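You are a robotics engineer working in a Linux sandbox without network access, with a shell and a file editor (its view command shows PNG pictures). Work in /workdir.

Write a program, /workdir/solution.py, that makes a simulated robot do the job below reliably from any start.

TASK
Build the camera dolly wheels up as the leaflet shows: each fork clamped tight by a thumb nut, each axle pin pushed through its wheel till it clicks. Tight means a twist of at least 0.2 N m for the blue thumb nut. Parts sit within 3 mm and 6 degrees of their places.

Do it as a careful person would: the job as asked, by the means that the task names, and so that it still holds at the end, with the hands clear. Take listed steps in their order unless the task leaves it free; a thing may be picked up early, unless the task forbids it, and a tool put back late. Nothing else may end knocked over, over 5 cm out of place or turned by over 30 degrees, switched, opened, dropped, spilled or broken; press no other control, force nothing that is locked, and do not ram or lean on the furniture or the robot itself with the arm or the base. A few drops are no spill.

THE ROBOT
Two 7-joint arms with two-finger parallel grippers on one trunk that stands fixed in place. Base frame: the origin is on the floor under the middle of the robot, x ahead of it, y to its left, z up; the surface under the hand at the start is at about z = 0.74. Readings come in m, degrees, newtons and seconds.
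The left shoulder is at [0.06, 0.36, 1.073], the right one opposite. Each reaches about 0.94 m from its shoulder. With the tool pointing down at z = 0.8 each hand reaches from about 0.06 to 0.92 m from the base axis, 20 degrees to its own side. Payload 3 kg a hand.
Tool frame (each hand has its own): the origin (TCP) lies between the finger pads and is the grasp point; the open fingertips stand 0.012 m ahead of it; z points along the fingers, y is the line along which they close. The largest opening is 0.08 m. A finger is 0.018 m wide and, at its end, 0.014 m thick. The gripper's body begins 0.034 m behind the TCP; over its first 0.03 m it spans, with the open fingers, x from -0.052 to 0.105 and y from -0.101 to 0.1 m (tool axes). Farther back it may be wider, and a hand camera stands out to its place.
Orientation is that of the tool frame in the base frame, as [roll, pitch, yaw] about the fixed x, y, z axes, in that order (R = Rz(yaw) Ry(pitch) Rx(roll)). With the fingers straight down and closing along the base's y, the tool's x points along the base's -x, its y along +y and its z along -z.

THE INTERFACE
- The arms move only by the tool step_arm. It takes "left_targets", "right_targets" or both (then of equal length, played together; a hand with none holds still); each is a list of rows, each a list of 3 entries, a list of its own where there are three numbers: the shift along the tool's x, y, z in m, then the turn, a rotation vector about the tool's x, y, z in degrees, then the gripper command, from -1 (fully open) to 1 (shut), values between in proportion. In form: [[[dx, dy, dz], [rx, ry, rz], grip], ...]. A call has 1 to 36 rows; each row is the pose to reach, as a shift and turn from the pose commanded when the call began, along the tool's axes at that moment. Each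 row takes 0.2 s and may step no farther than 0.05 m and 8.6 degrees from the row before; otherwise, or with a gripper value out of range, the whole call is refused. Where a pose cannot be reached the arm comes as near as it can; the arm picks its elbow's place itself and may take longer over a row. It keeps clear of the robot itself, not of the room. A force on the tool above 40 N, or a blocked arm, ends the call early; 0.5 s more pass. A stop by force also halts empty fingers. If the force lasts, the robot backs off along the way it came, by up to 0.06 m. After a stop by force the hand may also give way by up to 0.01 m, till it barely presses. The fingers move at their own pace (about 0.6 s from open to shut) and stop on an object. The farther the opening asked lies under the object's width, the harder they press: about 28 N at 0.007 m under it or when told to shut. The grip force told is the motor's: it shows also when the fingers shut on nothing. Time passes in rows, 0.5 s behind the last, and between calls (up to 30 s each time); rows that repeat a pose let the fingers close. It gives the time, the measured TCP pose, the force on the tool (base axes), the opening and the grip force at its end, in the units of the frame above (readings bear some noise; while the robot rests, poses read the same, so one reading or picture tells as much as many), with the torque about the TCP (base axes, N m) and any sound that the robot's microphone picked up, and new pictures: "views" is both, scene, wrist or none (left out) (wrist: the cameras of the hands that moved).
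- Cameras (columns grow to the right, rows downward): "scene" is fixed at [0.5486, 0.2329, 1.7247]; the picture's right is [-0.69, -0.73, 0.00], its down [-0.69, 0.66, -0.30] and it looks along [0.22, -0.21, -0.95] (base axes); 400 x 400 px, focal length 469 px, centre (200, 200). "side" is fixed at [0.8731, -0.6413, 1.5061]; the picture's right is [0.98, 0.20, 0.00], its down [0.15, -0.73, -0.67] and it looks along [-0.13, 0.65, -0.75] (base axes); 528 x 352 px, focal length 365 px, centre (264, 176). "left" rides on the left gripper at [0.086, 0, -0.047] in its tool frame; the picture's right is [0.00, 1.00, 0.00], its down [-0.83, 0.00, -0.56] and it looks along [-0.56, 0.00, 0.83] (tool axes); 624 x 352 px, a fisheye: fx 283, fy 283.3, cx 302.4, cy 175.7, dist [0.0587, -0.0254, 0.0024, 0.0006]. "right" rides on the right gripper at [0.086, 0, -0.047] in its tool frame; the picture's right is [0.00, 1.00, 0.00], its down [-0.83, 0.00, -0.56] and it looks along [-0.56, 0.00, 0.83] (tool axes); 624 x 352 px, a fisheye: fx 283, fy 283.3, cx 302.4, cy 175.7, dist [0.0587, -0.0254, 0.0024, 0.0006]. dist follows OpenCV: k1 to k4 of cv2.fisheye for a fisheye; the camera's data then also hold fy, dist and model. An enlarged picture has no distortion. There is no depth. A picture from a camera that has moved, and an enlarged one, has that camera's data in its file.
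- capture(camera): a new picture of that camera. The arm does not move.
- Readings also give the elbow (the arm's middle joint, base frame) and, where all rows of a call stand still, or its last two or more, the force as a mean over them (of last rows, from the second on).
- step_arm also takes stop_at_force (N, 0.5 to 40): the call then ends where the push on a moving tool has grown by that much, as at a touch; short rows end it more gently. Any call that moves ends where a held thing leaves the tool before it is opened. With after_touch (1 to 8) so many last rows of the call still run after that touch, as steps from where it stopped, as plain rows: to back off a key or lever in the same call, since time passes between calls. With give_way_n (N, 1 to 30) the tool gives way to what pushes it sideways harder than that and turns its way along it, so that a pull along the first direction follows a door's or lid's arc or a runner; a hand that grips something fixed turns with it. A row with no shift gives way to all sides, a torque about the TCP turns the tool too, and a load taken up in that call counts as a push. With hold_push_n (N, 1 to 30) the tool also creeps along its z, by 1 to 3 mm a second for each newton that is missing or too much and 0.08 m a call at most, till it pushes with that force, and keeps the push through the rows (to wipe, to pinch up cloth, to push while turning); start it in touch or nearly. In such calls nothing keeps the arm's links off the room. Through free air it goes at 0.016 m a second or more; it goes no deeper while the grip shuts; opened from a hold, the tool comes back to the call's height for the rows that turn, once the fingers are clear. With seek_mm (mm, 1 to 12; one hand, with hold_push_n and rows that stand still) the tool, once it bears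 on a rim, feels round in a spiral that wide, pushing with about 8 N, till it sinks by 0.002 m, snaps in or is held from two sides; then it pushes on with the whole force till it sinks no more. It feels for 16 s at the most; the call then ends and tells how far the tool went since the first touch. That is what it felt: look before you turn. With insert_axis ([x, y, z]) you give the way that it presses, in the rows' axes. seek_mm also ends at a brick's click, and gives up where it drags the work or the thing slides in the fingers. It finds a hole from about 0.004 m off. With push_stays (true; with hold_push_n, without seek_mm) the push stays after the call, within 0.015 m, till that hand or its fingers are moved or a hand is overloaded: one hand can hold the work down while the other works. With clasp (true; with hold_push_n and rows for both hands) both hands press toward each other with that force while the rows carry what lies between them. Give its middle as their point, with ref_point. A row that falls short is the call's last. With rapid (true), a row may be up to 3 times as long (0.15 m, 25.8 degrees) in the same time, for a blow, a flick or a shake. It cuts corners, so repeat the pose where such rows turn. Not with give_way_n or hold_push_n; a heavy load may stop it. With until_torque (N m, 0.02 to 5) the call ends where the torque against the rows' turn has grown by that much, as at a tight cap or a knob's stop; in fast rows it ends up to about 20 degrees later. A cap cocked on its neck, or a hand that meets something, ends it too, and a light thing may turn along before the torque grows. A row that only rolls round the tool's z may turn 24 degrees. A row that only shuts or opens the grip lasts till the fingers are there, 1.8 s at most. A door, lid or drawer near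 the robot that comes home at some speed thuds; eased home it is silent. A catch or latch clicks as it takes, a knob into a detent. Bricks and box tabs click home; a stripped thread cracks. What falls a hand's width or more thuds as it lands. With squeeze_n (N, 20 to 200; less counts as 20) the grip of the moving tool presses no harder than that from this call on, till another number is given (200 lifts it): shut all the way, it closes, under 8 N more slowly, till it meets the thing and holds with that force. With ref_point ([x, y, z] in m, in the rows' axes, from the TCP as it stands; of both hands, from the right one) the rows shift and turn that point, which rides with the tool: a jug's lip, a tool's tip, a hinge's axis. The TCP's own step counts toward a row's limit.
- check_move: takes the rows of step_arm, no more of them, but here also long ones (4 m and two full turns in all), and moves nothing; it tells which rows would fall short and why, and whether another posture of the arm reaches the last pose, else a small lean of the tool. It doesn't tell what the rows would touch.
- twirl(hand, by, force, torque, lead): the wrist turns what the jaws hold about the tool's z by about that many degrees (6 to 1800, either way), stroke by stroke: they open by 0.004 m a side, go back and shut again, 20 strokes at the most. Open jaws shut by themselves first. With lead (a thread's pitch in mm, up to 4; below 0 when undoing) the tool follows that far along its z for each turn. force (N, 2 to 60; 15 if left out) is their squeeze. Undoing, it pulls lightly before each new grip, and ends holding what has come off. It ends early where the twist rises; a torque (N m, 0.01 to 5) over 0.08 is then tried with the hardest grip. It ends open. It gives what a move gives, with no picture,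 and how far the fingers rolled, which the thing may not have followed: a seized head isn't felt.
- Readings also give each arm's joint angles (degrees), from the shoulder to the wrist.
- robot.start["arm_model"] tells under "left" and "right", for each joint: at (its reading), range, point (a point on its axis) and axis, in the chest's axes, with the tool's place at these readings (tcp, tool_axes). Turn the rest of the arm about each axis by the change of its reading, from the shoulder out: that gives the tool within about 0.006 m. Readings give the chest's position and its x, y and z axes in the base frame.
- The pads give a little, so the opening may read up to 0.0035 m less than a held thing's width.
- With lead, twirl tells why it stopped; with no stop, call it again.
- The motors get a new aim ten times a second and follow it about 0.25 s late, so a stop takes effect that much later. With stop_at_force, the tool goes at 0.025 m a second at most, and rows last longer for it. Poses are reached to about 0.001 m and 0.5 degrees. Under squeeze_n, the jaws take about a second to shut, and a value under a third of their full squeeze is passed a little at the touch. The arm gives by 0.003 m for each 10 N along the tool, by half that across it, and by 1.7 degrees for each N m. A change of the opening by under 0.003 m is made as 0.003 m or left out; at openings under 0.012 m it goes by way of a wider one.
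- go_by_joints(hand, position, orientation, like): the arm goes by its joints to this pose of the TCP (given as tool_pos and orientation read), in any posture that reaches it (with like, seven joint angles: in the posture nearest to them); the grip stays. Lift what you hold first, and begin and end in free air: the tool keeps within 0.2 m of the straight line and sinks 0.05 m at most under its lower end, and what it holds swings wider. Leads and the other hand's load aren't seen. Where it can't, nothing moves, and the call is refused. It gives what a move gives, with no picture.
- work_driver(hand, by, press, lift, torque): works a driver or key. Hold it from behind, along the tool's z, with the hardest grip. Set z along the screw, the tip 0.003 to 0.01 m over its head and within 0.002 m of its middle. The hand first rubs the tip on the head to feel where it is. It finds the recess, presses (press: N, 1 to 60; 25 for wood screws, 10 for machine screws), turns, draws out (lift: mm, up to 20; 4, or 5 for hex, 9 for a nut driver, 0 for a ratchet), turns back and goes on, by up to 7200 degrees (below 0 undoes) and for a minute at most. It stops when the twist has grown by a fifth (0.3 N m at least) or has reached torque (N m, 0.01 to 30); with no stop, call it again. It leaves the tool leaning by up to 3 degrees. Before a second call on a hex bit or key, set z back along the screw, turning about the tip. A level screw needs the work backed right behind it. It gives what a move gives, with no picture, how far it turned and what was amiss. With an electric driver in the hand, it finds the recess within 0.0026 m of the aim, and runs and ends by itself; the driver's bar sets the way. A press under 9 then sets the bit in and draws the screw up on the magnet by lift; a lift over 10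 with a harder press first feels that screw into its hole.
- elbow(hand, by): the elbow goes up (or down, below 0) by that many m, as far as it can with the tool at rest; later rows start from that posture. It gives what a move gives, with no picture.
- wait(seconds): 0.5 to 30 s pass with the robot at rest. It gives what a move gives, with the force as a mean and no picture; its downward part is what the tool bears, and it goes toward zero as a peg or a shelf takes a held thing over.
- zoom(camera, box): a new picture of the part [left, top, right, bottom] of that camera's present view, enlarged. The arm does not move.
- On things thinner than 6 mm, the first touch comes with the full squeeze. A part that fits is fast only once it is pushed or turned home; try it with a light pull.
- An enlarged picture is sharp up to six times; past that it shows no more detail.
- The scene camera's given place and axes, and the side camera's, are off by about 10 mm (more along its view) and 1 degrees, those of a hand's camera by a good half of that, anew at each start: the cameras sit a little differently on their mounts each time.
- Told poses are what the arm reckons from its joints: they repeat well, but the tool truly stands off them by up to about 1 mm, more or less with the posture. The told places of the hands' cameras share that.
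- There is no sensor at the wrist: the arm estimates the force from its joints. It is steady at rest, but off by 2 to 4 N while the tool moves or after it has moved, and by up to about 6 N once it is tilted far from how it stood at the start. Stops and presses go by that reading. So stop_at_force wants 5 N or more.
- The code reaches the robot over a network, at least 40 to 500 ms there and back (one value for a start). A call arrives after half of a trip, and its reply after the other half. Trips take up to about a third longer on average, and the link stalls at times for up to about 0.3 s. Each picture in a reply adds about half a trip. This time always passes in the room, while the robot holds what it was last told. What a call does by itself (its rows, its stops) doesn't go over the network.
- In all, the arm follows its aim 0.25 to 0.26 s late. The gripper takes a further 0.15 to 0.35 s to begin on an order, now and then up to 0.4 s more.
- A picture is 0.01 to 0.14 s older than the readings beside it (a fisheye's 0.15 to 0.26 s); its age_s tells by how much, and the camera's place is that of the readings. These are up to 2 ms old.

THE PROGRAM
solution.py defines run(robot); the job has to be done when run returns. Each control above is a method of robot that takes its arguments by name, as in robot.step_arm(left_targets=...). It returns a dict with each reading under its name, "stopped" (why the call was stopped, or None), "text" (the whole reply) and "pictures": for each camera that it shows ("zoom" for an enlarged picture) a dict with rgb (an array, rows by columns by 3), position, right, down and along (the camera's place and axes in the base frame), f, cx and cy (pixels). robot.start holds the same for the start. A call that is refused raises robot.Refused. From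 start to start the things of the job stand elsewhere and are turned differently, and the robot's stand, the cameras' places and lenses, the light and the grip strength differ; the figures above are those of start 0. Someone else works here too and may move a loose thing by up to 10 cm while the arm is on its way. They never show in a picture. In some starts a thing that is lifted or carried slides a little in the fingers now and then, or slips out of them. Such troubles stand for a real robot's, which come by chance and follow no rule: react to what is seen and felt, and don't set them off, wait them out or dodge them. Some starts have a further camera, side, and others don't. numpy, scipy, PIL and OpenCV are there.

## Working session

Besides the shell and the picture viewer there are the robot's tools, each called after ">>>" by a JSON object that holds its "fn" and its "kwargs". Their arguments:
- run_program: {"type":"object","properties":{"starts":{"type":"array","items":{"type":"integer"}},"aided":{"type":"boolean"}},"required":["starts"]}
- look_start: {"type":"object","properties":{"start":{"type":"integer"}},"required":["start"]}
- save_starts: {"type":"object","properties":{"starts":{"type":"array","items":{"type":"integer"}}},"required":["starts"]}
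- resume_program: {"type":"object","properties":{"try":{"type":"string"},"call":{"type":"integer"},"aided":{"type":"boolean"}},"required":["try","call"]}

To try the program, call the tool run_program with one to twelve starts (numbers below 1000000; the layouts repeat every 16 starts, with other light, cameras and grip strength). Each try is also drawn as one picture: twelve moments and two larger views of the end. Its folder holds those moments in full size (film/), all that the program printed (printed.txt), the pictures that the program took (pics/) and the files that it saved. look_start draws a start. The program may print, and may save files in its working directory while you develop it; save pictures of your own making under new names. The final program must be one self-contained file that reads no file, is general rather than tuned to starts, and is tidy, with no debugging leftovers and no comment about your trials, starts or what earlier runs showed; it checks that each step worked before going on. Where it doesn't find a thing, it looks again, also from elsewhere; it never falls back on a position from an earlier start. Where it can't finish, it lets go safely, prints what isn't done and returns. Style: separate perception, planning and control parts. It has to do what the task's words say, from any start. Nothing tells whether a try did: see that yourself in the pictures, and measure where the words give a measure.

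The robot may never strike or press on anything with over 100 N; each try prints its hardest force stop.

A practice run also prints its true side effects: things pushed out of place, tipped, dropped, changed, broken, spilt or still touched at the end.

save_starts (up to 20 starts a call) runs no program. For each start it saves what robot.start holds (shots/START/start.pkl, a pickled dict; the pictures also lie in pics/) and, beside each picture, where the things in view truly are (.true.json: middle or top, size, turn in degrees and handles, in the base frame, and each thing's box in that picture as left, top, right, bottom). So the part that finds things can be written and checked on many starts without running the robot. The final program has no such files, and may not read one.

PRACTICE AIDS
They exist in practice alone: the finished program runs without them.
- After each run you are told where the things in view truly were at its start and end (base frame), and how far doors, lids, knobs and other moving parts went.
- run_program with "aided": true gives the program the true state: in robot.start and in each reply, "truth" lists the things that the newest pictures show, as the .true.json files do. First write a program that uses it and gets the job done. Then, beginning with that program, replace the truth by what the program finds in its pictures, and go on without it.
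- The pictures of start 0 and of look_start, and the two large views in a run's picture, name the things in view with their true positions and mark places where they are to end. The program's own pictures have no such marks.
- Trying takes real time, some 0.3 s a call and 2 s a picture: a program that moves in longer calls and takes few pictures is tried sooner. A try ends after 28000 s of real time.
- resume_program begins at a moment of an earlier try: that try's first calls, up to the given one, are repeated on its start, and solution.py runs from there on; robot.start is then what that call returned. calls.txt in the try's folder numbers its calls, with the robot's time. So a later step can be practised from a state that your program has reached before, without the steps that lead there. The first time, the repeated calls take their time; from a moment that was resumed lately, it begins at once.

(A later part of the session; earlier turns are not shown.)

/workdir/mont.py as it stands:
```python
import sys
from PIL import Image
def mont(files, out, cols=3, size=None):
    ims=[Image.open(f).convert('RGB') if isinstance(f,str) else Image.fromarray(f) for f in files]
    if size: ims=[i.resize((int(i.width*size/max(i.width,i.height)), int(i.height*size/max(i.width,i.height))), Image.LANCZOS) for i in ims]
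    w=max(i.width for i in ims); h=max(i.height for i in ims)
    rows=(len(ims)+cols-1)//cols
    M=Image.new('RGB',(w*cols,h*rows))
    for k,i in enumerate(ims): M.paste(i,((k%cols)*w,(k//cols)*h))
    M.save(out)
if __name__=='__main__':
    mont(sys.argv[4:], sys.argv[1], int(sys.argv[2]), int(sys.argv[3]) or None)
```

```bash
cd /workdir && cat src/40_control.py
```

```text
# ----------------------------------------------------------------------------------------------
# Control
# ----------------------------------------------------------------------------------------------

CRUISE_Z = 850.0
FULL_OPENING = 80.0


class Mishap(Exception):
    """A step went wrong in a way that a fresh look and another go may mend."""


class Arm:
    """One arm with its gripper and its camera."""

    def __init__(self, robot, side):
        self.robot, self.side = robot, side
        self.reach = Reach(1 if side == "left" else -1)
        self.lens = robot.start["pictures"][side]
        self.mount = NOMINAL_MOUNT
        self.grip = -1.0
        self._read(robot.start)

    def _read(self, reply):
        rotation = Rotation.from_euler("xyz", reply[self.side + "_orientation"], degrees=True).as_matrix()
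        self.tool = pose(1000 * np.array(reply[self.side + "_tool_pos"]), rotation=rotation)
        self.width = 1000 * reply[self.side + "_width"]
        self.force = np.array(reply[self.side + "_force"])
        self.wrist = reply[self.side + "_joint angles"][6]
        self.stopped, self.text = reply.get("stopped"), reply.get("text", "")

    def play(self, steps, **options):
        """Runs one call of steps, each from the pose commanded now; true if nothing stopped it."""
        rows = [[(np.array(step[:3]) / 1000).tolist(), np.array(step[3:], float).tolist(), self.grip] for step in steps]
        self._read(self.robot.step_arm(**{self.side + "_targets": rows}, views="none", **options))
        return not self.stopped

    def follow(self, poses, **options):
        """Runs through poses and comes to rest at the last; true if nothing stopped it."""
        poses, start = list(poses) + [poses[-1]], self.tool
        for first in range(0, len(poses), 20):
            batch = poses[first:first + 20]
            if not self.play([difference(start, frame) for frame in batch], **options):
                return False
            start = batch[-1]
        return True

    def move(self, *targets, stride=35.0):
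        """Straight lines through free air."""
        if not self.follow(self.reach.path([self.tool, *targets], stride)):
            raise Mishap(f"the {self.side} arm was stopped: {self.stopped}")

    def travel(self, target, height=CRUISE_Z):
        """Up to a clear height, across, and down to the target."""
        corners = [shifted(end, max(0.0, height - end[2, 3]) * Z) for end in (self.tool, target)]
        self.move(*corners, target)

    def feel(self, target, force):
        """Slowly along a line till the target or a touch; how far short of the target it ended."""
        self.follow(self.reach.path([self.tool, target], 4.0), stop_at_force=force)
        return np.linalg.norm(target[:3, 3] - self.tool[:3, 3])

    def lift(self, height):
        self.move(shifted(self.tool, height * Z), stride=15.0)

    def jaws(self, opening):
        self.grip = float(np.clip(1 - 2 * opening / FULL_OPENING, -1, 1))
        self.play([np.zeros(6)] * 2)

    def aimed(self, point, distance, heading, lean=0.0):
        """The tool pose from which the camera looks straight at a point."""
        tool = tool_pose((0, 0, 0), heading, lean)
        return shifted(tool, point - apply(tool @ self.mount, distance * Z))

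    def look(self, point, radius):
        """An enlarged view of what lies within a radius of a point."""
        local = apply(inverse(self.tool @ self.mount), point)
        size = np.array(self.lens["rgb"].shape[1::-1])
        half = int(np.clip(self.lens["f"] * np.arctan2(radius, np.linalg.norm(local)), 50, size[1] // 2 - 1))
        middle = np.clip(lens_project(self.lens, local).astype(int), half, size - half)
        reply = self.robot.zoom(camera=self.side, box=np.r_[middle - half, middle + half].tolist())
        return View(reply["pictures"]["zoom"], self.tool, self.mount, self.width)
```

```bash
cd /workdir && cat src/50_job.py
```

```text
# ----------------------------------------------------------------------------------------------
# The job
# ----------------------------------------------------------------------------------------------

TOUCH_N = 8.0
PITCH = 1.25
TIGHT_NM = 0.22
STATIONS = {"left": (270.0, 20.0), "right": (-330.0, -80.0)}
CALIBRATION_VIEWS = ((0, 0, 150), (90, -25, 240), (180, 0, 150), (100, 10, 170), (20, -25, 200))


class Job:
    def __init__(self, robot):
        self.arms = [Arm(robot, side) for side in ("left", "right")]
        self.active = None
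        self.bench = Bench()

    # Moving in and out

    def park(self, arm):
        arm.travel(tool_pose((520, 400 * arm.reach.sign, 960), 0), height=900)

    def use(self, arm):
        if self.active not in (None, arm):
            self.park(self.active)
        self.active = arm
        return arm

    # Finding things

    def overview(self, arm, variant=0):
        """Wide views of an arm's half of the table; each variant looks from somewhere else."""
        x, aside, heading, lean = ((745, 0, 0, -14), (700, 50, 60, -8), (790, -40, -35, -5))[variant % 3]
        self.use(arm)
        views = []
        for y in STATIONS[arm.side]:
            point = np.array([x, y + aside * arm.reach.sign, TABLE_Z])
            arm.travel(arm.aimed(point, 340, -arm.reach.sign * heading, lean))
            views.append(arm.look(point, 200))
        return views

    def note_deck(self, views):
        score, deck = max((found for view in views for found in detect(view, "deck", count=2)), key=lambda item: item[0],
                          default=(0, None))
        if score >= 0.3:
            before = 90 if self.bench.deck is None else yaw_of(self.bench.deck)
            flip = 180 * (abs(wrapped(yaw_of(deck) - before)) > 90)
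            self.bench.deck = pose((*deck[:2, 3], TABLE_Z), yaw_of(deck) + flip)
        return score >= 0.3

    def note_parts(self, views, kind):
        """Renews the list of a kind's loose parts as far as the views reach."""
        bench = self.bench
        mounted = [bench.seat(site, kind) for site in bench.sites if kind in site.parts]
        found = [item for view in views for item in detect(view, kind) if item[0] >= SEEN]
        found += [(0.0, part) for part in bench.loose[kind] if all(shown_share(view, kind, part) < 0.9 for view in views)]
        found = [item for item in found if not any(overlap(kind, item[1], seat) for seat in mounted)]
        found = leaders(found, len(bench.sites) - len(mounted), lambda first, second: overlap(kind, first, second))
        bench.loose[kind] = [pose((*part[:2, 3], TABLE_Z + REST_Z[kind]), yaw_of(part)) for _, part in found]

    def calibrate(self, arm, fork):
        """Finds how the hand's camera is mounted, from a fork seen from several sides."""
        sightings = []
        for heading, lean, distance in CALIBRATION_VIEWS:
            point = middle("fork", fork)
            tool = arm.aimed(point, distance, -arm.reach.sign * heading, lean)
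            if not arm.reach.allows(tool):
                continue
            arm.travel(tool, height=830)
            view = arm.look(point, 65)
            score, seen = relocate(view, "fork", fork, FREELY, slack=18)
            if score >= 0.5:
                sightings.append((view, seen))
                arm.mount, fork, misfit = solve_mount(sightings)
                if misfit > 0.6:
                    break
        if len(sightings) < 4 or misfit > 0.6:
            arm.mount = NOMINAL_MOUNT
            return False
        return True

    def prepare(self):
        for arm in self.arms:
            self.park(arm)
        views = []
        for arm in self.arms:
            for variant in range(4):
                own = self.overview(arm, variant)
                forks = [fork for view in own for score, fork in detect(view, "fork", LOOSELY) if score >= 0.5]
                forks.sort(key=lambda fork: abs(middle("fork", fork)[1] - 150 * arm.reach.sign))
                if forks and self.calibrate(arm, forks[min(variant // 2, len(forks) - 1)]):
                    break
            else:
                raise Mishap(f"the {arm.side} camera could not be calibrated")
            for view in own:
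                view.remount(arm.mount)
            views += own
        if not self.note_deck(views):
            self.find_deck(self.active)
        for kind in STEPS:
            self.note_parts(views, kind)
        self.bench.mark_racks()

    def find_deck(self, arm):
        self.use(arm)
        point = np.array([760.0, -30.0, TABLE_Z]) if self.bench.deck is None else self.bench.deck[:3, 3]
        for heading, lean, distance in ((0, -10, 330), (60, 0, 330), (-30, 0, 380), (30, -5, 400)):
            tool = arm.aimed(point, distance, -arm.reach.sign * heading, lean)
            if arm.reach.allows(tool):
                arm.travel(tool)
                if self.note_deck([arm.look(point, 220)]):
                    return
        raise Mishap("the deck was not found")

    def locate_site(self, view, site):
        """Renews the deck's pose from a close view of one of its sites."""
        bench, seat = self.bench, self.bench.seat(site)
        if site.parts:
            view.blockers += [(SHAPES[kind], bench.seat(site, kind)) for kind in site.parts[1:]]
            score, fork = relocate(view, "fork", seat)
            deck = fork @ inverse(site.offset)
            del view.blockers[len(view.blockers) + 1 - len(site.parts):]
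        else:
            score, deck = relocate(view, "deck", bench.deck, pivot=seat[:3, 3])
        if score < SEEN:
            return False
        stud = apply(deck, site.offset[:3, 3])
        bench.deck = pose(stud, yaw_of(deck)) @ pose(-site.offset[:3, 3])
        return True

    def inspect(self, arm, site, kind, axis, travel):
        """Looks down on a site; the step by which a part that is being mounted lies from its seat."""
        bench = self.bench
        tools = [bench.seat(site) @ tool_pose((35, -15 * np.sign(heading), 95), heading) for heading in (90, -90)]
        tools = sorted(filter(arm.reach.allows, tools), key=lambda tool: abs(arm.reach.roll(tool) - arm.reach.roll(arm.tool)))
        for tool in tools:
            arm.travel(tool, height=0)
            view = arm.look(apply(bench.seat(site), (40, 0, 22)), 70)
            view.blockers.append((SHAPES[kind], bench.seat(site, kind)))
            if self.locate_site(view, site):
                view.blockers[1:] = [(SHAPES[other], bench.seat(site, other)) for other in site.parts]
                score, step = along_its_way(view, kind, bench.seat(site, kind), axis, travel)
                if score >= SEEN and coloured_share(view, kind, nudged(bench.seat(site, kind), step)) > 0.2:
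                    return step
        raise Mishap(f"no {kind} is seen at the {site.name} site")

    # Taking and bringing a part

    def fetch(self, arm, kind, part, site):
        """Takes a loose part up; the tool's pose on it."""
        bench, seat = self.bench, self.bench.seat(site, kind)
        bench.forget(kind, part)
        obstacles = bench.obstacles()
        arm.jaws(OPENINGS[kind])
        for _ in range(3):
            options = [option for option in grasps(arm.reach, kind, part, obstacles) if placings(arm.reach, kind, seat, option[2])]
            if not options:
                raise Mishap(f"a {kind} lies out of reach")
            _, tool, grip = min(options, key=lambda option: option[0])
            arm.travel(tool @ pose(-LOOK_HEIGHT * Z), height=840)
            view = arm.look(middle(kind, part), RADII[kind] + 20)
            score, seen = relocate(view, kind, part)
            if score < SEEN or coloured_share(view, kind, seen) < 0.2:
                raise Mishap(f"a {kind} is no longer where it was")
            seen = pose(seen[:3, 3], yaw_of(part if kind == "nut" else seen))
            tool, moved, part = seen @ inverse(part) @ tool, difference(part, seen), seen
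            if np.linalg.norm(moved[:3]) < 8 and abs(moved[5]) < 8:
                break
        arm.move(tool @ pose(-28 * Z))
        if arm.feel(tool, TOUCH_N) > 3:
            raise Mishap(f"the fingers met something on the way to a {kind}")
        arm.jaws(0)
        if abs(arm.width - WIDTHS[kind]) > 3:
            raise Mishap(f"the fingers missed a {kind}")
        arm.lift(32)
        return grip

    def bring(self, arm, kind, site, grip):
        """Carries the held part near its site and looks at both; the tool's pose that would seat the part."""
        bench = self.bench
        for _ in range(3):
            options = placings(arm.reach, kind, bench.seat(site, kind), grip)
            if not options:
                raise Mishap(f"the {site.name} site is out of reach")
            spin = pose(yaw=min(options)[1])
            arm.travel(bench.seat(site, kind) @ spin @ grip @ pose(HOVERS[kind]), height={"wheel": 862}.get(kind, 830))
            view = arm.look((apply(bench.seat(site), (35, 0, 10)) + middle(kind, arm.tool @ inverse(grip))) / 2, 75)
            score, part = held_pose(view, kind, arm.tool @ inverse(grip))
            if score < SEEN - 0.1 or abs(arm.width - WIDTHS[kind]) > 3:
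                raise Mishap(f"the {kind} does not sit in the fingers")
            grip = inverse(part) @ arm.tool
            view.blockers.append((SHAPES[kind], part))
            if self.locate_site(view, site):
                return bench.seat(site, kind) @ spin @ grip
            self.find_deck(arm)
        raise Mishap(f"the {site.name} site was not seen")

    def set_down(self, arm, kind, tool, start, allowance):
        """Lowers the held part from a height till it bears, which it must do near its seat."""
        arm.move(shifted(tool, (start + 6) * Z))
        arm.move(shifted(tool, start * Z))
        arm.feel(shifted(tool, -4 * Z), TOUCH_N)
        return arm.tool[2, 3] - tool[2, 3] < allowance

    def place(self, arm, kind, site, grip, start, allowance):
        for _ in range(3):
            tool = self.bring(arm, kind, site, grip)
            if self.set_down(arm, kind, tool, start, allowance):
                return tool
            arm.move(shifted(tool, (start + 6) * Z))
        raise Mishap(f"the {kind} does not go into its seat at the {site.name} site")

    def release(self, arm, kind):
        arm.jaws(WIDTHS[kind] + 12)
        arm.lift(40)

    # The leaflet's steps

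    def mount_fork(self, arm, site, grip):
        self.place(arm, "fork", site, grip, STUD_HEIGHT + 2, 1.8)
        self.release(arm, "fork")
        seat = self.bench.seat(site)
        score, fork = relocate(arm.look(middle("fork", seat), 60), "fork", seat, FREELY)
        step = difference(seat, fork)
        if score < SEEN or abs(step[2]) > 2 or np.abs(step[3:5]).max() > 2.5 or np.abs(step[:2]).max() > 6:
            raise Mishap(f"the fork is not seated at the {site.name} site")

    def stroke(self, arm, sink, **options):
        """Turns the hand clockwise as far as the wrist goes, following the thread down; the angle turned."""
        angle = ROLL_SPAN + arm.reach.sign * (arm.wrist - ROLL_MIDDLE)
        count, before = int(np.ceil(angle / 22)), arm.wrist
        steps = [np.array([0, 0, min(sink, PITCH * angle / 360), 0, 0, angle]) * (k + 1) / count for k in range(count)]
        arm.play(steps, **options)
        return abs(arm.wrist - before)

    def wind_back(self, arm):
        angle = ROLL_SPAN - arm.reach.sign * (arm.wrist - ROLL_MIDDLE)
        count = int(np.ceil(angle / 22))
        arm.play([np.array([0, 0, 0, 0, 0, -angle]) * (k + 1) / count for k in range(count)])

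    def mount_nut(self, arm, site, grip):
        bench, way = self.bench, STUD_HEIGHT - PLATE_TOP
        for _ in range(3):
            tool = shifted(self.bring(arm, "nut", site, grip), way * Z)
            if self.set_down(arm, "nut", tool, 3, 1.8):
                break
        stud, start = pose(bench.seat(site)[:3, 3]), shifted(arm.tool, -1.5 * Z)
        angle = ROLL_SPAN + arm.reach.sign * (arm.wrist - ROLL_MIDDLE)
        arm.follow([start] + [stud @ pose(-PITCH * a / 360 * Z, -a) @ inverse(stud) @ start for a in np.arange(7.5, angle, 7.5)])
        self.release(arm, "nut")
        for _ in range(4):
            height = self.inspect(arm, site, "nut", Z, way)[2]
            self.turn_nut(arm, site, height)
            height = self.inspect(arm, site, "nut", Z, way)[2]
            if height < 1.2:
                return
        raise Mishap(f"the nut at the {site.name} site does not run down")

    def turn_nut(self, arm, site, height):
        """Runs a nut down from a height over its seat and tightens it."""
        place = apply(self.bench.seat(site, "nut") @ GRIPS["nut"][0], (0, 0, 0))
        heading = arm.reach.middle_heading(pose(place)) + ROLL_SPAN - 5
        arm.jaws(WIDTHS["nut"] + 10)
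        arm.travel(tool_pose(place + 32 * Z, heading), height=0)
        for k in range(int(np.ceil(height / PITCH * 360 / 290)) + 2):
            if k:
                self.wind_back(arm)
            if arm.feel(tool_pose(place + max(height, 0.5) * Z, heading_of(arm.tool)), TOUCH_N) > 3:
                raise Mishap("the fingers met something on the way to a nut")
            arm.jaws(0)
            if abs(arm.width - WIDTHS["nut"]) > 3:
                raise Mishap("the fingers missed a nut")
            height -= PITCH * self.stroke(arm, max(height, 0)) / 360
            arm.jaws(WIDTHS["nut"] + 9)
        arm.lift(40)

    def mount_wheel(self, arm, site, grip):
        self.place(arm, "wheel", site, grip, FORK_TOP + WHEEL_RADIUS - AXLE_Z + 2, 5)
        self.release(arm, "wheel")
        step = self.inspect(arm, site, "wheel", Z, 4)
        if np.abs(step[:3]).max() > 3:
            raise Mishap(f"the wheel does not lie in its fork at the {site.name} site")

    def mount_pin(self, arm, site, grip):
        bench = self.bench
        tool = self.bring(arm, "pin", site, grip)
        outward = bench.seat(site)[:3, 0]
        start = shifted(tool, (PIN_SHAFT + 10) * outward)
        arm.move(shifted(start, 45 * Z), start)
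        arm.move(shifted(tool, (PIN_SHAFT + 3) * outward))
        arm.feel(shifted(tool, (PIN_SHAFT - 22) * outward), 15)
        self.release(arm, "pin")
        for _ in range(3):
            proud = self.inspect(arm, site, "pin", X, 26)[0]
            if proud < 1.0:
                return
            self.squeeze_pin(arm, site, proud)
        raise Mishap(f"the pin at the {site.name} site does not click home")

    def squeeze_pin(self, arm, site, proud):
        """Presses a pin home between one finger on its head and one behind the fork."""
        seat = self.bench.seat(site)
        heading = wrapped(heading_of(arm.tool) - yaw_of(seat))
        tool = seat @ tool_pose(((WALLS[0][0] + WALLS[1][1] + PIN_HEAD + proud) / 2, 0, AXLE_Z + 15.5), 90 * np.sign(heading))
        arm.jaws(FULL_OPENING)
        arm.move(shifted(tool, 25 * Z))
        if arm.feel(tool, TOUCH_N) > 3:
            raise Mishap("the fingers met something on the way to a pin")
        arm.grip = 1.0
        arm.follow([shifted(arm.tool, -share * proud / 2 * seat[:3, 0]) for share in (0, 0, 0.3, 0.6, 1, 1, 1, 1)])
        arm.jaws(0)
        arm.jaws(64)
        arm.lift(30)

    def draw_deck(self, arm, site, shift):
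        """Pulls the deck over the table by one of its studs."""
        bench = self.bench
        self.use(arm)
        tools = [bench.seat(site) @ tool_pose((0, 0, 17.5), heading) for heading in (0, 180)]
        tools = [tool for tool in tools if arm.reach.allows(tool, shifted(tool, shift))]
        spin = inverse(bench.seat(site)) @ min(tools, key=lambda tool: abs(arm.reach.roll(tool)))
        arm.jaws(26)
        arm.travel(bench.seat(site) @ spin @ pose(-LOOK_HEIGHT * Z), height=830)
        if not self.locate_site(arm.look(apply(bench.seat(site), (25, 0, 10)), 75), site):
            raise Mishap("the deck is no longer where it was")
        tool = bench.seat(site) @ spin
        arm.move(shifted(tool, 14 * Z))
        arm.feel(tool, TOUCH_N)
        arm.jaws(0)
        if abs(arm.width - 8) > 3:
            raise Mishap("the fingers missed a stud")
        start = arm.tool
        arm.move(shifted(start, shift + 2 * unit(shift)), stride=10)
        bench.deck = dragged(bench.deck, site.offset[:3, 3], shift[:2])[-1]
        arm.jaws(22)
        arm.lift(40)
        self.find_deck(arm)

    # The whole

    def advance(self, kind):
        bench = self.bench
        move = next_move(bench, self.arms, kind, self.active)
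        if move:
            arm, part, site = move
            grip = self.fetch(self.use(arm), kind, part, site)
            getattr(self, "mount_" + kind)(arm, site, grip)
            site.parts.append(kind)
            return
        reaches = [arm.reach for arm in self.arms]
        if max(site_excess(bench.deck, site, reaches) for site in bench.due(kind)) > -3:
            pull = next_drag(bench, self.arms, kind)
            if pull:
                return self.draw_deck(*pull)
        raise Mishap(f"no {kind} is at hand")

    def recover(self, kind, variant):
        arm = self.active
        arm.jaws(max(arm.width + 12, 30))
        arm.lift(max(0, 860 - arm.tool[2, 3]))
        views = self.overview(arm, variant)
        self.note_deck(views)
        self.note_parts(views, kind)
        if len(self.bench.loose[kind]) < len(self.bench.due(kind)):
            self.note_parts(views + self.overview(self.arms[1 - self.arms.index(arm)], variant), kind)

    def build(self):
        self.prepare()
        for kind in STEPS:
            mishaps = 0
            while self.bench.due(kind) and mishaps < 4:
                try:
                    self.advance(kind)
                except Mishap as mishap:
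                    print(f"Looking again: {mishap}.")
                    self.recover(kind, mishaps)
                    mishaps += 1


def run(robot):
    job = Job(robot)
    try:
        job.build()
    except Mishap as mishap:
        print(f"Giving up: {mishap}.")
    for arm in job.arms:
        job.park(arm)
    for site in job.bench.sites:
        missing = [kind for kind in STEPS if kind not in site.parts]
        if missing:
            print(f"Not done at the {site.name} site: {', '.join(missing)}.")
```

```bash
cd /workdir && cat dev/harness.py dev/wrapper.py dev/replay.py dev/pv.py
```

```text
"""Development wrapper: logs calls, fits and overlays of the program in dev/sol.py."""
import sys,time,pickle,os,traceback; sys.path.insert(0,'/workdir/dev'); sys.path.insert(0,'/workdir')
import numpy as np, cv2
np.set_printoptions(precision=1,suppress=True,linewidth=200)
def install(S, robot):
    from pv import draw
    log=open('log.txt','w'); st=dict(t=0,n=0,pic=0,t0=time.time()); recs=[]
    def L(*a): print('%6.1f #%d'%(st['t'],st['n']),*a,file=log,flush=True)
    class R:
        start=robot.start; Refused=robot.Refused
        def __getattr__(s,name):
            f=getattr(robot,name)
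            def call(**kw):
                r=f(**kw); st['n']+=1; st['t']=r.get('time_s',st['t'])
                if 'truth' in r: st['truth']=r['truth']
                if name!='zoom':
                    h='left' if 'left_targets' in kw or kw.get('hand')=='left' else 'right'; rows=kw.get(h+'_targets',[])
                    extra=[l for l in r['text'].split('\n') if not l.startswith(('right_','left_','chest','time_s'))]
                    L('   ',name,h[0],len(rows),{k:v for k,v in kw.items() if k not in('views','left_targets','right_targets')} or '',np.array(r[h+'_tool_pos'])*1000,'hd %.1f'%((r[h+'_orientation'][2])%360-180),'F',r[h+'_force'],'Tz',r[h+'_wrist_torque'][2],'w %.1f/%.0f'%(r[h+'_width']*1000,r[h+'_grasp_force']),'j7',r[h+'_joint angles'][6],r['stopped'] or '',extra or '')
                return r
            return call
    os.makedirs('ov',exist_ok=True)
    look=S.Arm.look
    def look2(s,*a,**k):
        v=look(s,*a,**k); st['pic']+=1; v.idx=st['pic']; v.items=[]; v.mount=s.mount; v.width=s.width
        cv2.imwrite('ov/%03d.png'%v.idx,v.rgb[...,::-1]); L('look',v.idx); return v
    S.Arm.look=look2
    def wrap(name):
        f=getattr(S,name)
        def g(view,kind,*a,**k):
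            t=time.time(); r=f(view,kind,*a,**k)
            if name=='detect':
                L(name,view.idx,kind,'%.1fs'%(time.time()-t),' '.join('%.2f%s/%d'%(s,S.middle(kind,x)[:2],S.yaw_of(x)) for s,x in r)); new=[x for s,x in r if s>.3]
            elif name=='along_its_way':
                L(name,view.idx,kind,'%.2f'%r[0],r[1]); new=[S.nudged(a[0],r[1])]
            else:
                L(name,view.idx,kind,'%.2f'%r[0],S.difference(a[0],r[1]),'at',r[1][:3,3],'%.1f'%S.yaw_of(r[1]),'col %.2f'%S.coloured_share(view,kind,r[1])); new=[r[1]]
            recs.append(dict(name=name,idx=view.idx,kind=kind,args=a,kw=k,result=r,lens={k:v for k,v in view.lens.items() if k!='rgb'},tool=view.tool,camera=view.camera,width=view.width,
                blockers=[([k for k,s in S.SHAPES.items() if s is sh][0],fr) for sh,fr in view.blockers[1:]]))
            im=draw(view,[(S.SHAPES[kind],x) for x in new],base=getattr(view,'im',None),first=len(view.items)); view.items+=new; view.im=im
            cv2.imwrite('ov/%03d.jpg'%view.idx,im[...,::-1]); return r
        setattr(S,name,g)
    for n in('detect','relocate','held_pose','along_its_way'): wrap(n)
    sm=S.solve_mount
    def sm2(x):
        r=sm(x); L('mount',np.round(S.difference(S.NOMINAL_MOUNT,r[0]),2).tolist(),'%.2f'%r[2]); return r
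    S.solve_mount=sm2
    def trace(name):
        f=getattr(S.Job,name)
        def g(s,*a,**k):
            L('==',name,*[getattr(x,'side',getattr(x,'name',x if isinstance(x,(str,int,float)) or (isinstance(x,np.ndarray) and x.ndim==1) else '')) for x in a])
            st['job']=s
            try: return f(s,*a,**k)
            except S.Mishap as e: L('!!',name,e); raise
        setattr(S.Job,name,g)
    for n in dir(S.Job):
        if not n.startswith('_') and n not in('use','stroke','wind_back','release','park','locate_site'): trace(n)
    def done():
        L('END real %.0fs pics %d'%(time.time()-st['t0'],st['pic'])); pickle.dump(recs,open('recs.pkl','wb'))
    return R(),done
def go(robot,main=None):
    import sol as S
    r,done=install(S,robot)
    try: (main or S.run)(r)
    finally: done()
import sys; sys.path.insert(0,'/workdir/dev')
import harness
def run(robot): harness.go(robot)
from pv import *
import glob
def load(run):
    d=glob.glob('/workdir/runs/%s*'%run)[0]
    return d,pickle.load(open(d+'/recs.pkl','rb'))
def view_of(d,r,blockers=True):
    pic=dict(r['lens']); pic['rgb']=np.ascontiguousarray(cv2.imread(d+'/ov/%03d.png'%r['idx'])[...,::-1])
    v=View(pic,r['tool'],inverse(r['tool'])@r['camera'],r['width'])
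    if blockers: v.blockers+=[(SHAPES[k],f) for k,f in r['blockers']]
    return v
import sys,pickle,importlib; sys.path.insert(0,'/workdir'); sys.path.insert(0,'/workdir/dev')
import numpy as np, cv2
import sol as S
from sol import *
from mont import mont
np.set_printoptions(precision=1 if 'harness' in sys.modules else 2,suppress=True,linewidth=170)
def toolof(read,h):
    return pose(np.array(read[h+'_tool_pos'])*1000,rotation=Rotation.from_euler('xyz',read[h+'_orientation'],degrees=True).as_matrix())
def views(run,mount,idx=None):
    L=pickle.load(open('/workdir/runs/%s/log.pkl'%run,'rb'))
    return [View(e['pic'],toolof(e['read'],e['cam']),mount,e['read'][e['cam']+'_width']*1000) for k,e in enumerate(L) if idx is None or k in idx]
def draw(view,items,up=1,base=None,first=0):
    im=np.ascontiguousarray(view.rgb.copy() if base is None else base)
    if up>1: im=cv2.resize(im,None,fx=up,fy=up,interpolation=cv2.INTER_CUBIC)
    for k,(shape,frame) in enumerate(items,first):
        _,px,n=view.outline(shape,frame)
        for p,m in zip(px,n):
            p=(p+0.5)*up-0.5; t=np.array([-m[1],m[0]])*3
            cv2.line(im,tuple(np.rint((p-t)*16).astype(int)),tuple(np.rint((p+t)*16).astype(int)),[(255,0,255),(0,255,255),(255,255,0)][k%3],1,cv2.LINE_AA,4)
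    return im
M0=nudged(NOMINAL_MOUNT,np.array([7.3,3.4,-3.3,.11,-.26,-.34]))
```

```bash
cd /workdir && cat lg.sh mont.py lay.py; ls runs shots; ls runs/016_start16 | head -30; ./lg.sh 016_start16 1 140 | cut -c1-220
```

```text
#!/bin/bash
# lg.sh RUN from to : compact log
sed -n "${2:-1},${3:-9999}p" /workdir/runs/$1*/log.txt | sed -E 's/\["(left|right) joints allow[^"]*"\]//; s/"(left|right) joints allow[^"]*",? ?//; s/\{.stop_at_force.: ([0-9]+)\.?0?\}/sf\1/; s/step_arm //; s/stopped in row ([0-9]+) \((left|right) hand\): the force on the tool changed.*/TOUCH\1/; s/the commanded pose is now the measured one//; s/ +/ /g' | cut -c1-190
import sys
from PIL import Image
def mont(files, out, cols=3, size=None):
    ims=[Image.open(f).convert('RGB') if isinstance(f,str) else Image.fromarray(f) for f in files]
    if size: ims=[i.resize((int(i.width*size/max(i.width,i.height)), int(i.height*size/max(i.width,i.height))), Image.LANCZOS) for i in ims]
    w=max(i.width for i in ims); h=max(i.height for i in ims)
    rows=(len(ims)+cols-1)//cols
    M=Image.new('RGB',(w*cols,h*rows))
    for k,i in enumerate(ims): M.paste(i,((k%cols)*w,(k//cols)*h))
    M.save(out)
if __name__=='__main__':
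    mont(sys.argv[4:], sys.argv[1], int(sys.argv[2]), int(sys.argv[3]) or None)
import json,glob,pickle
for i in range(16):
    th={}
    for f in glob.glob(f'shots/{i}/pics/*.true.json'):
        for t in json.load(open(f))['things']:
            th[(t['name'],tuple(t['centre']))]=t
    s=pickle.load(open(f'shots/{i}/start.pkl','rb'))
    print('--',i, list(s['pictures'].keys()), s['left_tool_pos'], s['right_tool_pos'], s['pictures']['scene']['position'], s['chest position'])
    names=sorted(set(k[0] for k in th))
    for n in names:
        L=[t for k,t in th.items() if k[0]==n]
        L.sort(key=lambda t:t['centre'][1])
        print('  ',n,L[0]['size'],L[0]['foot_top_z'],' '.join('(%.3f,%.3f,%d)'%(t['centre'][0],t['centre'][1],t['yaw']) for t in L))
runs:
002_start1
003_start0
004_start0
005_start0
006_start0
007_start0
008_start0
009_start0
010_start0
011_start0
012_start0
013_start0
014_start0
015_start16
015_start17
015_start18
015_start19
015_start20
015_start21
015_start22
015_start23
015_start24
015_start25
015_start26
015_start27
016_start16

shots:
0
1
10
11
12
13
14
15
2
3
4
5
6
7
8
9
calls.txt
film
film.png
log.txt
ov
pics
printed.txt
recs.pkl
solution.py
 0.0 #0 == build
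 0.0 #0 == prepare
 3.0 #1 l 8 [519.6 400. 960.1] hd 0.0 F [0.6, 0.3, -0.2] Tz -0.05 w 80.1/0 j7 -4.5 
 5.2 #2 r 8 [ 519.8 -400.2 959.9] hd -0.1 F [1.1, -1.6, -1.2] Tz 0.01 w 80.1/0 j7 -4.6 
 5.2 #2 == overview left 0
 7.4 #3 l 8 [699.9 270.3 992.6] hd -0.1 F [-0.6, -0.1, 0.1] Tz -0.1 w 80.1/0 j7 6.9 
 7.4 #4 look 1
 10.1 #5 l 9 [699.7 20.3 991. ] hd 0.1 F [0.1, -0.3, -1.1] Tz -0.05 w 80.1/0 j7 27.2 
 10.1 #6 look 2
 10.1 #6 detect 1 fork 7.0s 0.77[616.4 163.4]/80 0.33[858.6 272.1]/-65 0.29[761.8 227.4]/-62 0.26[814.3 282.5]/-160 0.13[882.9 217.8]/100
 10.1 #6 detect 2 fork 5.8s 0.83[610.3 32.5]/96 0.73[601. -85.3]/-110 0.18[610.2 113.7]/80 0.00[ 582.4 -134.1]/69
 10.1 #6 == calibrate left 
 25.6 #7 l 9 [618.8 163.2 825. ] hd -0.2 F [0.6, 0.0, 1.5] Tz 0.05 w 80.1/0 j7 20.4 
 25.6 #8 look 3
 25.6 #8 relocate 3 fork 0.87 [-1.4 -2.7 -1.3 0.2 -0.1 0.3] at [614. 134. 732.1] 80.8 col 1.00
 25.6 #8 mount [-0.0, 3.97, -5.83, -0.42, -0.37, -0.25] 0.06
 29.6 #9 l 14 [621.5 145.4 906.2] hd -89.7 F [-0.8, 1.5, -0.7] Tz -0.28 w 80.1/0 j7 -45.0 
 29.6 #10 look 4
 29.6 #10 relocate 4 fork 0.84 [-0.1 -2. 0.9 -0.7 -0. 0.2] at [617.1 132.5 740.9] 80.9 col 1.00
 29.6 #10 mount [0.97, 4.54, -5.4, -0.3, -0.94, 0.13] 0.09
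 33.3 #11 l 14 [619.3 158.3 824.1] hd -180.0 F [-0.5, 0.1, 0.7] Tz 0.12 w 80.1/0 j7 -141.4 
 33.3 #12 look 5
 33.3 #12 relocate 5 fork 0.96 [-0.5 -0.7 -0.7 0. -0.5 -0.3] at [615.7 131.8 739.3] 80.1 col 1.00
 33.3 #12 mount [-0.96, 4.97, -5.58, -0.28, -0.35, -0.21] 0.12
 36.8 #13 l 13 [627.7 184.9 837.3] hd -100.0 F [0.4, 0.2, 0.1] Tz -0.09 w 80.1/0 j7 -83.9 
 36.8 #14 look 6
 36.8 #14 relocate 6 fork 0.82 [ 0.6 0.1 0.9 0.4 -0. -0.4] at [615.9 132.6 740.9] 80.5 col 1.00
 36.8 #14 mount [-1.08, 4.87, -5.38, -0.32, -0.31, 0.43] 0.18
 40.4 #15 l 13 [640.4 153.9 867.2] hd -20.3 F [-0.9, 0.5, -1.1] Tz -0.09 w 80.1/0 j7 0.4 
 40.4 #16 look 7
 40.4 #16 relocate 7 fork 0.88 [ 0. 0.4 -0.1 -0.1 -0.1 -0.1] at [615.2 132.1 739.9] 80.0 col 1.00
 40.4 #16 mount [-0.97, 4.76, -5.34, -0.38, -0.35, 0.53] 0.19
 40.4 #16 == overview right 0
 43.7 #17 l 11 [519.3 399.9 959.4] hd 0.0 F [0.4, -1.0, -0.7] Tz -0.04 w 80.1/0 j7 -4.2 
 45.8 #18 r 7 [ 699.4 -329.3 992.1] hd -0.1 F [-0.4, -2.4, -1.3] Tz -0.11 w 80.1/0 j7 2.4 
 45.8 #19 look 8
 48.4 #20 r 9 [698.9 -79.9 993. ] hd 0.0 F [0.5, -2.5, 0.2] Tz -0.15 w 80.1/0 j7 22.7 
 48.4 #21 look 9
 48.4 #21 detect 8 fork 4.8s 0.62[ 621.7 -210.3]/-102 0.29[ 845.9 -256.3]/-89 0.23[ 884.9 -303.7]/-66 0.22[ 891.4 -354. ]/102
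 48.4 #21 detect 9 fork 6.1s 0.84[611. 29.7]/96 0.70[ 622.1 -208.1]/-103 0.40[ 593.6 -111.5]/-110 0.39[611.7 -62.5]/69
 48.4 #21 == calibrate right 
 61.8 #22 r 8 [ 625.6 -208.5 840. ] hd 0.0 F [3.0, -2.0, -0.5] Tz -0.09 w 80.1/0 j7 15.9 
 61.8 #23 look 10
 61.8 #23 relocate 10 fork 0.89 [ 1.1 -1.4 -3. 0.2 -0.1 -0.5] at [ 626.8 -181.7 745.4] -103.8 col 1.00
 61.8 #23 mount [-0.03, -3.16, 4.6, -0.06, 0.24, 0.17] 0.04
 65.6 #24 r 13 [ 621.1 -186.3 916.8] hd 90.4 F [0.5, -2.8, 0.2] Tz -0.14 w 80.1/0 j7 -48.2 
 65.6 #25 look 11
 65.6 #25 relocate 11 fork 0.85 [ 5.2 2.3 1.5 -1. -0.4 0.1] at [ 628. -186.6 741.5] -103.7 col 1.00
 65.6 #25 mount [0.59, 0.54, 6.81, -0.06, -0.66, 1.07] 0.11
 69.3 #26 r 13 [ 627.7 -210.7 837.6] hd -179.9 F [1.2, -2.4, -1.9] Tz -0.01 w 80.1/0 j7 -148.0 
 69.3 #27 look 12
 69.3 #27 relocate 12 fork 0.87 [ 0.4 -1.6 0.5 0.1 0.2 -0.2] at [ 630.2 -182.8 740.5] -105.0 col 1.00
 69.3 #27 mount [-1.45, -1.28, 6.53, -0.45, 0.11, -0.01] 0.16
 73.1 #28 r 12 [ 627.9 -239.4 849.6] hd 99.7 F [0.8, -0.1, -3.4] Tz -0.11 w 80.1/0 j7 -91.2 
 73.1 #29 look 13
 73.1 #29 relocate 13 fork 0.88 [ 0.2 0.3 0.9 0. 0.4 -0.2] at [ 630.5 -182.9 740.9] -103.7 col 1.00
 73.1 #29 mount [-1.39, -1.27, 6.73, -0.43, 0.09, 0.24] 0.17
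 76.7 #30 r 13 [ 646.4 -200.9 880. ] hd 20.1 F [2.3, -1.9, 0.7] Tz -0.26 w 80.1/0 j7 -2.7 
 76.7 #31 look 14
 76.7 #31 relocate 14 fork 0.86 [-0.1 0.2 0.3 0.2 0. 0. ] at [ 630.6 -182.7 740.3] -103.8 col 1.00
 76.7 #31 mount [-1.35, -1.16, 6.76, -0.39, 0.07, 0.24] 0.16
 76.7 #31 == note_deck 
 76.7 #31 detect 1 deck 4.9s 0.19[866.7 177.3]/118 0.10[738. 250.5]/28
 76.7 #31 detect 2 deck 5.2s 0.74[800. -48.1]/67 0.24[837.2 44.3]/68
 76.7 #31 detect 8 deck 5.1s 0.16[ 869.8 -387.9]/119 0.13[ 779.4 -325.3]/91
 76.7 #31 detect 9 deck 4.1s 0.73[800.3 -46.9]/68 0.26[911.9 -90.5]/68
 76.7 #31 == note_parts fork
 76.7 #31 detect 1 fork 5.7s 0.77[619.9 161.6]/79 0.30[889.3 255.3]/11 0.28[872. 298.7]/-160 0.26[764.4 231.3]/112 0.21[670.5 184.3]/0
 76.7 #31 detect 2 fork 5.8s 0.85[621.9 160.6]/80 0.83[615.1 30.9]/95 0.71[604.5 -87.1]/-111 0.22[615.8 76.3]/-100 0.14[616. 114.3]/79
 76.7 #31 detect 8 fork 5.5s 0.55[ 625.5 -210.3]/-102 0.23[ 889.7 -354.6]/101 0.22[ 773.8 -317.8]/31 0.21[ 849.9 -256.1]/-89 0.21[ 880.4 -307.2]/118
 76.7 #31 detect 9 fork 4.4s 0.84[614.5 29.4]/96 0.71[ 624.8 -209.1]/-103 0.42[605.8 -88. ]/-110 0.04[ 586.1 -139.3]/69
 76.7 #31 == note_parts nut
 76.7 #31 detect 1 nut 0.1s 0.83[698.2 162.1]/0 0.78[687. 240.4]/0
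 76.7 #31 detect 2 nut 0.1s 0.88[700.4 161. ]/0
 76.7 #31 detect 8 nut 0.1s 0.62[ 654.3 -374.3]/0 0.60[ 667.4 -293.6]/0
 76.7 #31 detect 9 nut 0.0s 
 76.7 #31 == note_parts wheel
 76.7 #31 detect 1 wheel 0.6s 0.78[885.5 243.5]/114 0.61[862.1 287.5]/111
 76.7 #31 detect 2 wheel 0.4s 
 76.7 #31 detect 8 wheel 0.6s 0.74[ 858.1 -280.8]/117 0.66[ 881.8 -325. ]/117
 76.7 #31 detect 9 wheel 0.4s 0.22[ 831.7 -274.5]/52
 76.7 #31 == note_parts pin
 76.7 #31 detect 1 pin 0.5s 0.92[774.6 222.1]/115 0.91[812.6 240. ]/115
 76.7 #31 detect 2 pin 0.6s 
 76.7 #31 detect 8 pin 0.6s 0.68[ 774.7 -357.3]/-61 0.55[ 812. -337.6]/-61
 76.7 #31 detect 9 pin 0.0s 
 76.7 #31 == advance fork
 76.7 #31 == fetch right fork near right
 108.2 #32 r 2 [ 646.5 -200.9 880.1] hd 20.2 F [2.4, -1.9, 0.6] Tz -0.25 w 48.1/0 j7 -2.8 
 110.6 #33 r 9 [ 594.5 -111.9 831. ] hd -21.1 F [2.2, -2.3, 0.0] Tz 0.06 w 48.1/0 j7 44.3 
 110.6 #34 look 15
 110.6 #34 relocate 15 fork 0.86 [ 1.8 0.6 -0.1 0. -0. 0.4] at [614.5 -62.9 739.9] -110.8 col 1.00
 112.2 #35 r 2 [ 595. -114.7 798.2] hd -21.1 F [0.8, -1.3, -1.1] Tz 0.0 w 48.1/0 j7 44.6 
 114.5 #36 r 9 sf8 [ 595.5 -114.4 769.6] hd -20.7 F [-0.6, -1.9, 1.2] Tz 0.15 w 48.1/0 j7 43.8 
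 116.4 #37 r 2 [ 595.4 -114.4 769.7] hd -20.7 F [-0.5, -1.8, 1.2] Tz 0.14 w 29.9/42 j7 43.8 
 117.8 #38 r 4 [ 595. -114.4 801.7] hd -20.7 F [0.2, -3.1, -0.1] Tz -0.15 w 29.9/42 j7 44.0 
 117.8 #38 == mount_fork right near right 
 117.8 #38 == place right fork near right 15.0 1.8
 117.8 #38 == bring right fork near right 
 119.8 #39 r 7 [ 731.3 -133.1 799.8] hd -21.9 F [-0.3, -1.6, -0.9] Tz -0.1 w 29.9/42 j7 38.8 
 119.8 #40 look 16
 119.8 #40 held_pose 16 fork 0.84 [-0. -0. -0.2 0.5 0. -0.1] at [751.7 -82. 769.6] -112.0 col 1.00
 119.8 #40 relocate 16 deck 0.59 [-0.3 0.3 -0.4 -0. -0. 0.7] at [799.6 -48.3 739.6] 68.6 col 1.00
 119.8 #40 == set_down right fork 15.0 1.8
 121.4 #41 r 2 [ 705.3 -123.7 799. ] hd -21.4 F [1.6, -2.7, -1.2] Tz -0.1 w 29.9/42 j7 39.7 
 122.4 #42 r 2 [ 705.9 -124.5 792.8] hd -21.4 F [1.8, -3.6, -1.8] Tz -0.02 w 29.9/42 j7 39.2 
 124.2 #43 r 6 sf8 [ 706.5 -124. 778. ] hd -21.4 F [1.3, -1.6, 0.4] Tz 0.04 w 29.9/42 j7 39.4 TOUCH6
 125.5 #44 r 2 [ 706.5 -124. 778. ] hd -21.4 F [1.1, -1.7, 0.7] Tz 0.06 w 41.9/0 j7 39.4 
 127.0 #45 r 4 [ 706.4 -124.6 818.1] hd -21.4 F [-0.1, -2.6, -0.5] Tz -0.2 w 41.9/0 j7 39.5 
 127.0 #46 look 17
 127.0 #46 relocate 17 fork 0.83 [-0.3 0.7 0.1 0.5 -0.1 0. ] at [726.3 -72.9 747.7] -111.4 col 1.00
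 127.0 #46 == advance fork
 130.7 #47 r 14 [ 519.6 -399.3 960.3] hd -0.1 F [2.6, -3.8, 1.2] Tz -0.08 w 41.9/0 j7 -3.9 
 130.7 #47 == fetch left fork near left
 132.2 #48 l 2 [519.3 399.5 959.2] hd -0.1 F [1.3, -0.6, -1.2] Tz -0.01 w 48.1/0 j7 -4.2 
 136.9 #49 l 20 [603.6 87.6 851.2] hd -157.8 F [0.0, 0.8, -0.4] Tz -0.06 w 48.1/0 j7 -122.6 
 138.2 #50 l 4 [611.5 56.1 832. ] hd -173.6 F [1.0, 0.4, 1.0] Tz -0.04 w 48.1/0 j7 -134.0 
 138.2 #51 look 18
 138.2 #51 relocate 18 fork 0.92 [ 0.9 0.3 0.1 0. 0. -0.5] at [617.3 2.5 740.1] 96.0 col 1.00
 139.5 #52 l 2 [612.3 57.1 798.1] hd -173.9 F [-0.2, 0.8, 0.7] Tz -0.06 w 48.1/0 j7 -134.1 
 141.8 #53 l 8 sf8 [611.1 57.1 770.1] hd -173.9 F [0.3, 0.3, -0.5] Tz 0.09 w 48.1/0 j7 -133.2 
 143.2 #54 l 2 [611. 57.5 770.2] hd -173.9 F [0.0, 0.8, -0.9] Tz 0.14 w 29.9/42 j7 -133.2 
 144.4 #55 l 4 [611.1 57.2 802.7] hd -173.9 F [2.1, 0.1, -0.8] Tz -0.09 w 0.0/32 j7 -133.9 stopped in row 4 (left hand): the held thing left the tool; ['stopped in row 4 (left hand): the hel
 144.4 #55 !! fetch the left arm was stopped: stopped in row 4 (left hand): the held thing left the tool; 
 144.4 #55 !! advance the left arm was stopped: stopped in row 4 (left hand): the held thing left the tool; 
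 144.4 #55 == recover fork 0
 145.6 #56 l 2 [611.1 57.2 802.6] hd -173.9 F [2.0, -0.1, -0.9] Tz -0.09 w 29.9/0 j7 -133.9 
 147.2 #57 l 5 [611.4 57.5 860.1] hd -173.9 F [1.3, -0.3, -0.5] Tz -0.17 w 29.9/0 j7 -135.4 
 147.2 #57 == overview left 0
 151.8 #58 l 20 [687. 253. 973.7] hd -15.6 F [-0.4, -0.2, -0.3] Tz -0.12 w 29.9/0 j7 -8.3 
 153.0 #59 l 3 [694.2 272.7 984.7] hd -0.1 F [-0.3, -0.7, -0.7] Tz -0.21 w 29.9/0 j7 3.0 
 153.0 #60 look 19
 155.6 #61 l 9 [695.5 23.6 985. ] hd 0.2 F [-0.2, 0.1, -0.7] Tz -0.06 w 29.9/0 j7 23.9 
 155.6 #62 look 20
 155.6 #62 == note_deck 
 155.6 #62 detect 19 deck 4.6s 0.18[882.9 227.6]/27 0.17[815.9 308.4]/0
 155.6 #62 detect 20 deck 5.0s 0.69[800.3 -48.7]/67 0.15[846.3 69.7]/67
 155.6 #62 == note_parts fork
 155.6 #62 detect 19 fork 5.6s 0.76[619.6 160.9]/79 0.29[867.5 265.2]/-68
 155.6 #62 detect 20 fork 5.4s 0.83[615.2 31.2]/95 0.41[ 716.6 -101.9]/-112 0.26[812.8 198. ]/21 0.15[893.5 197.7]/109 0.14[ 696.6 -152.8]/67
```

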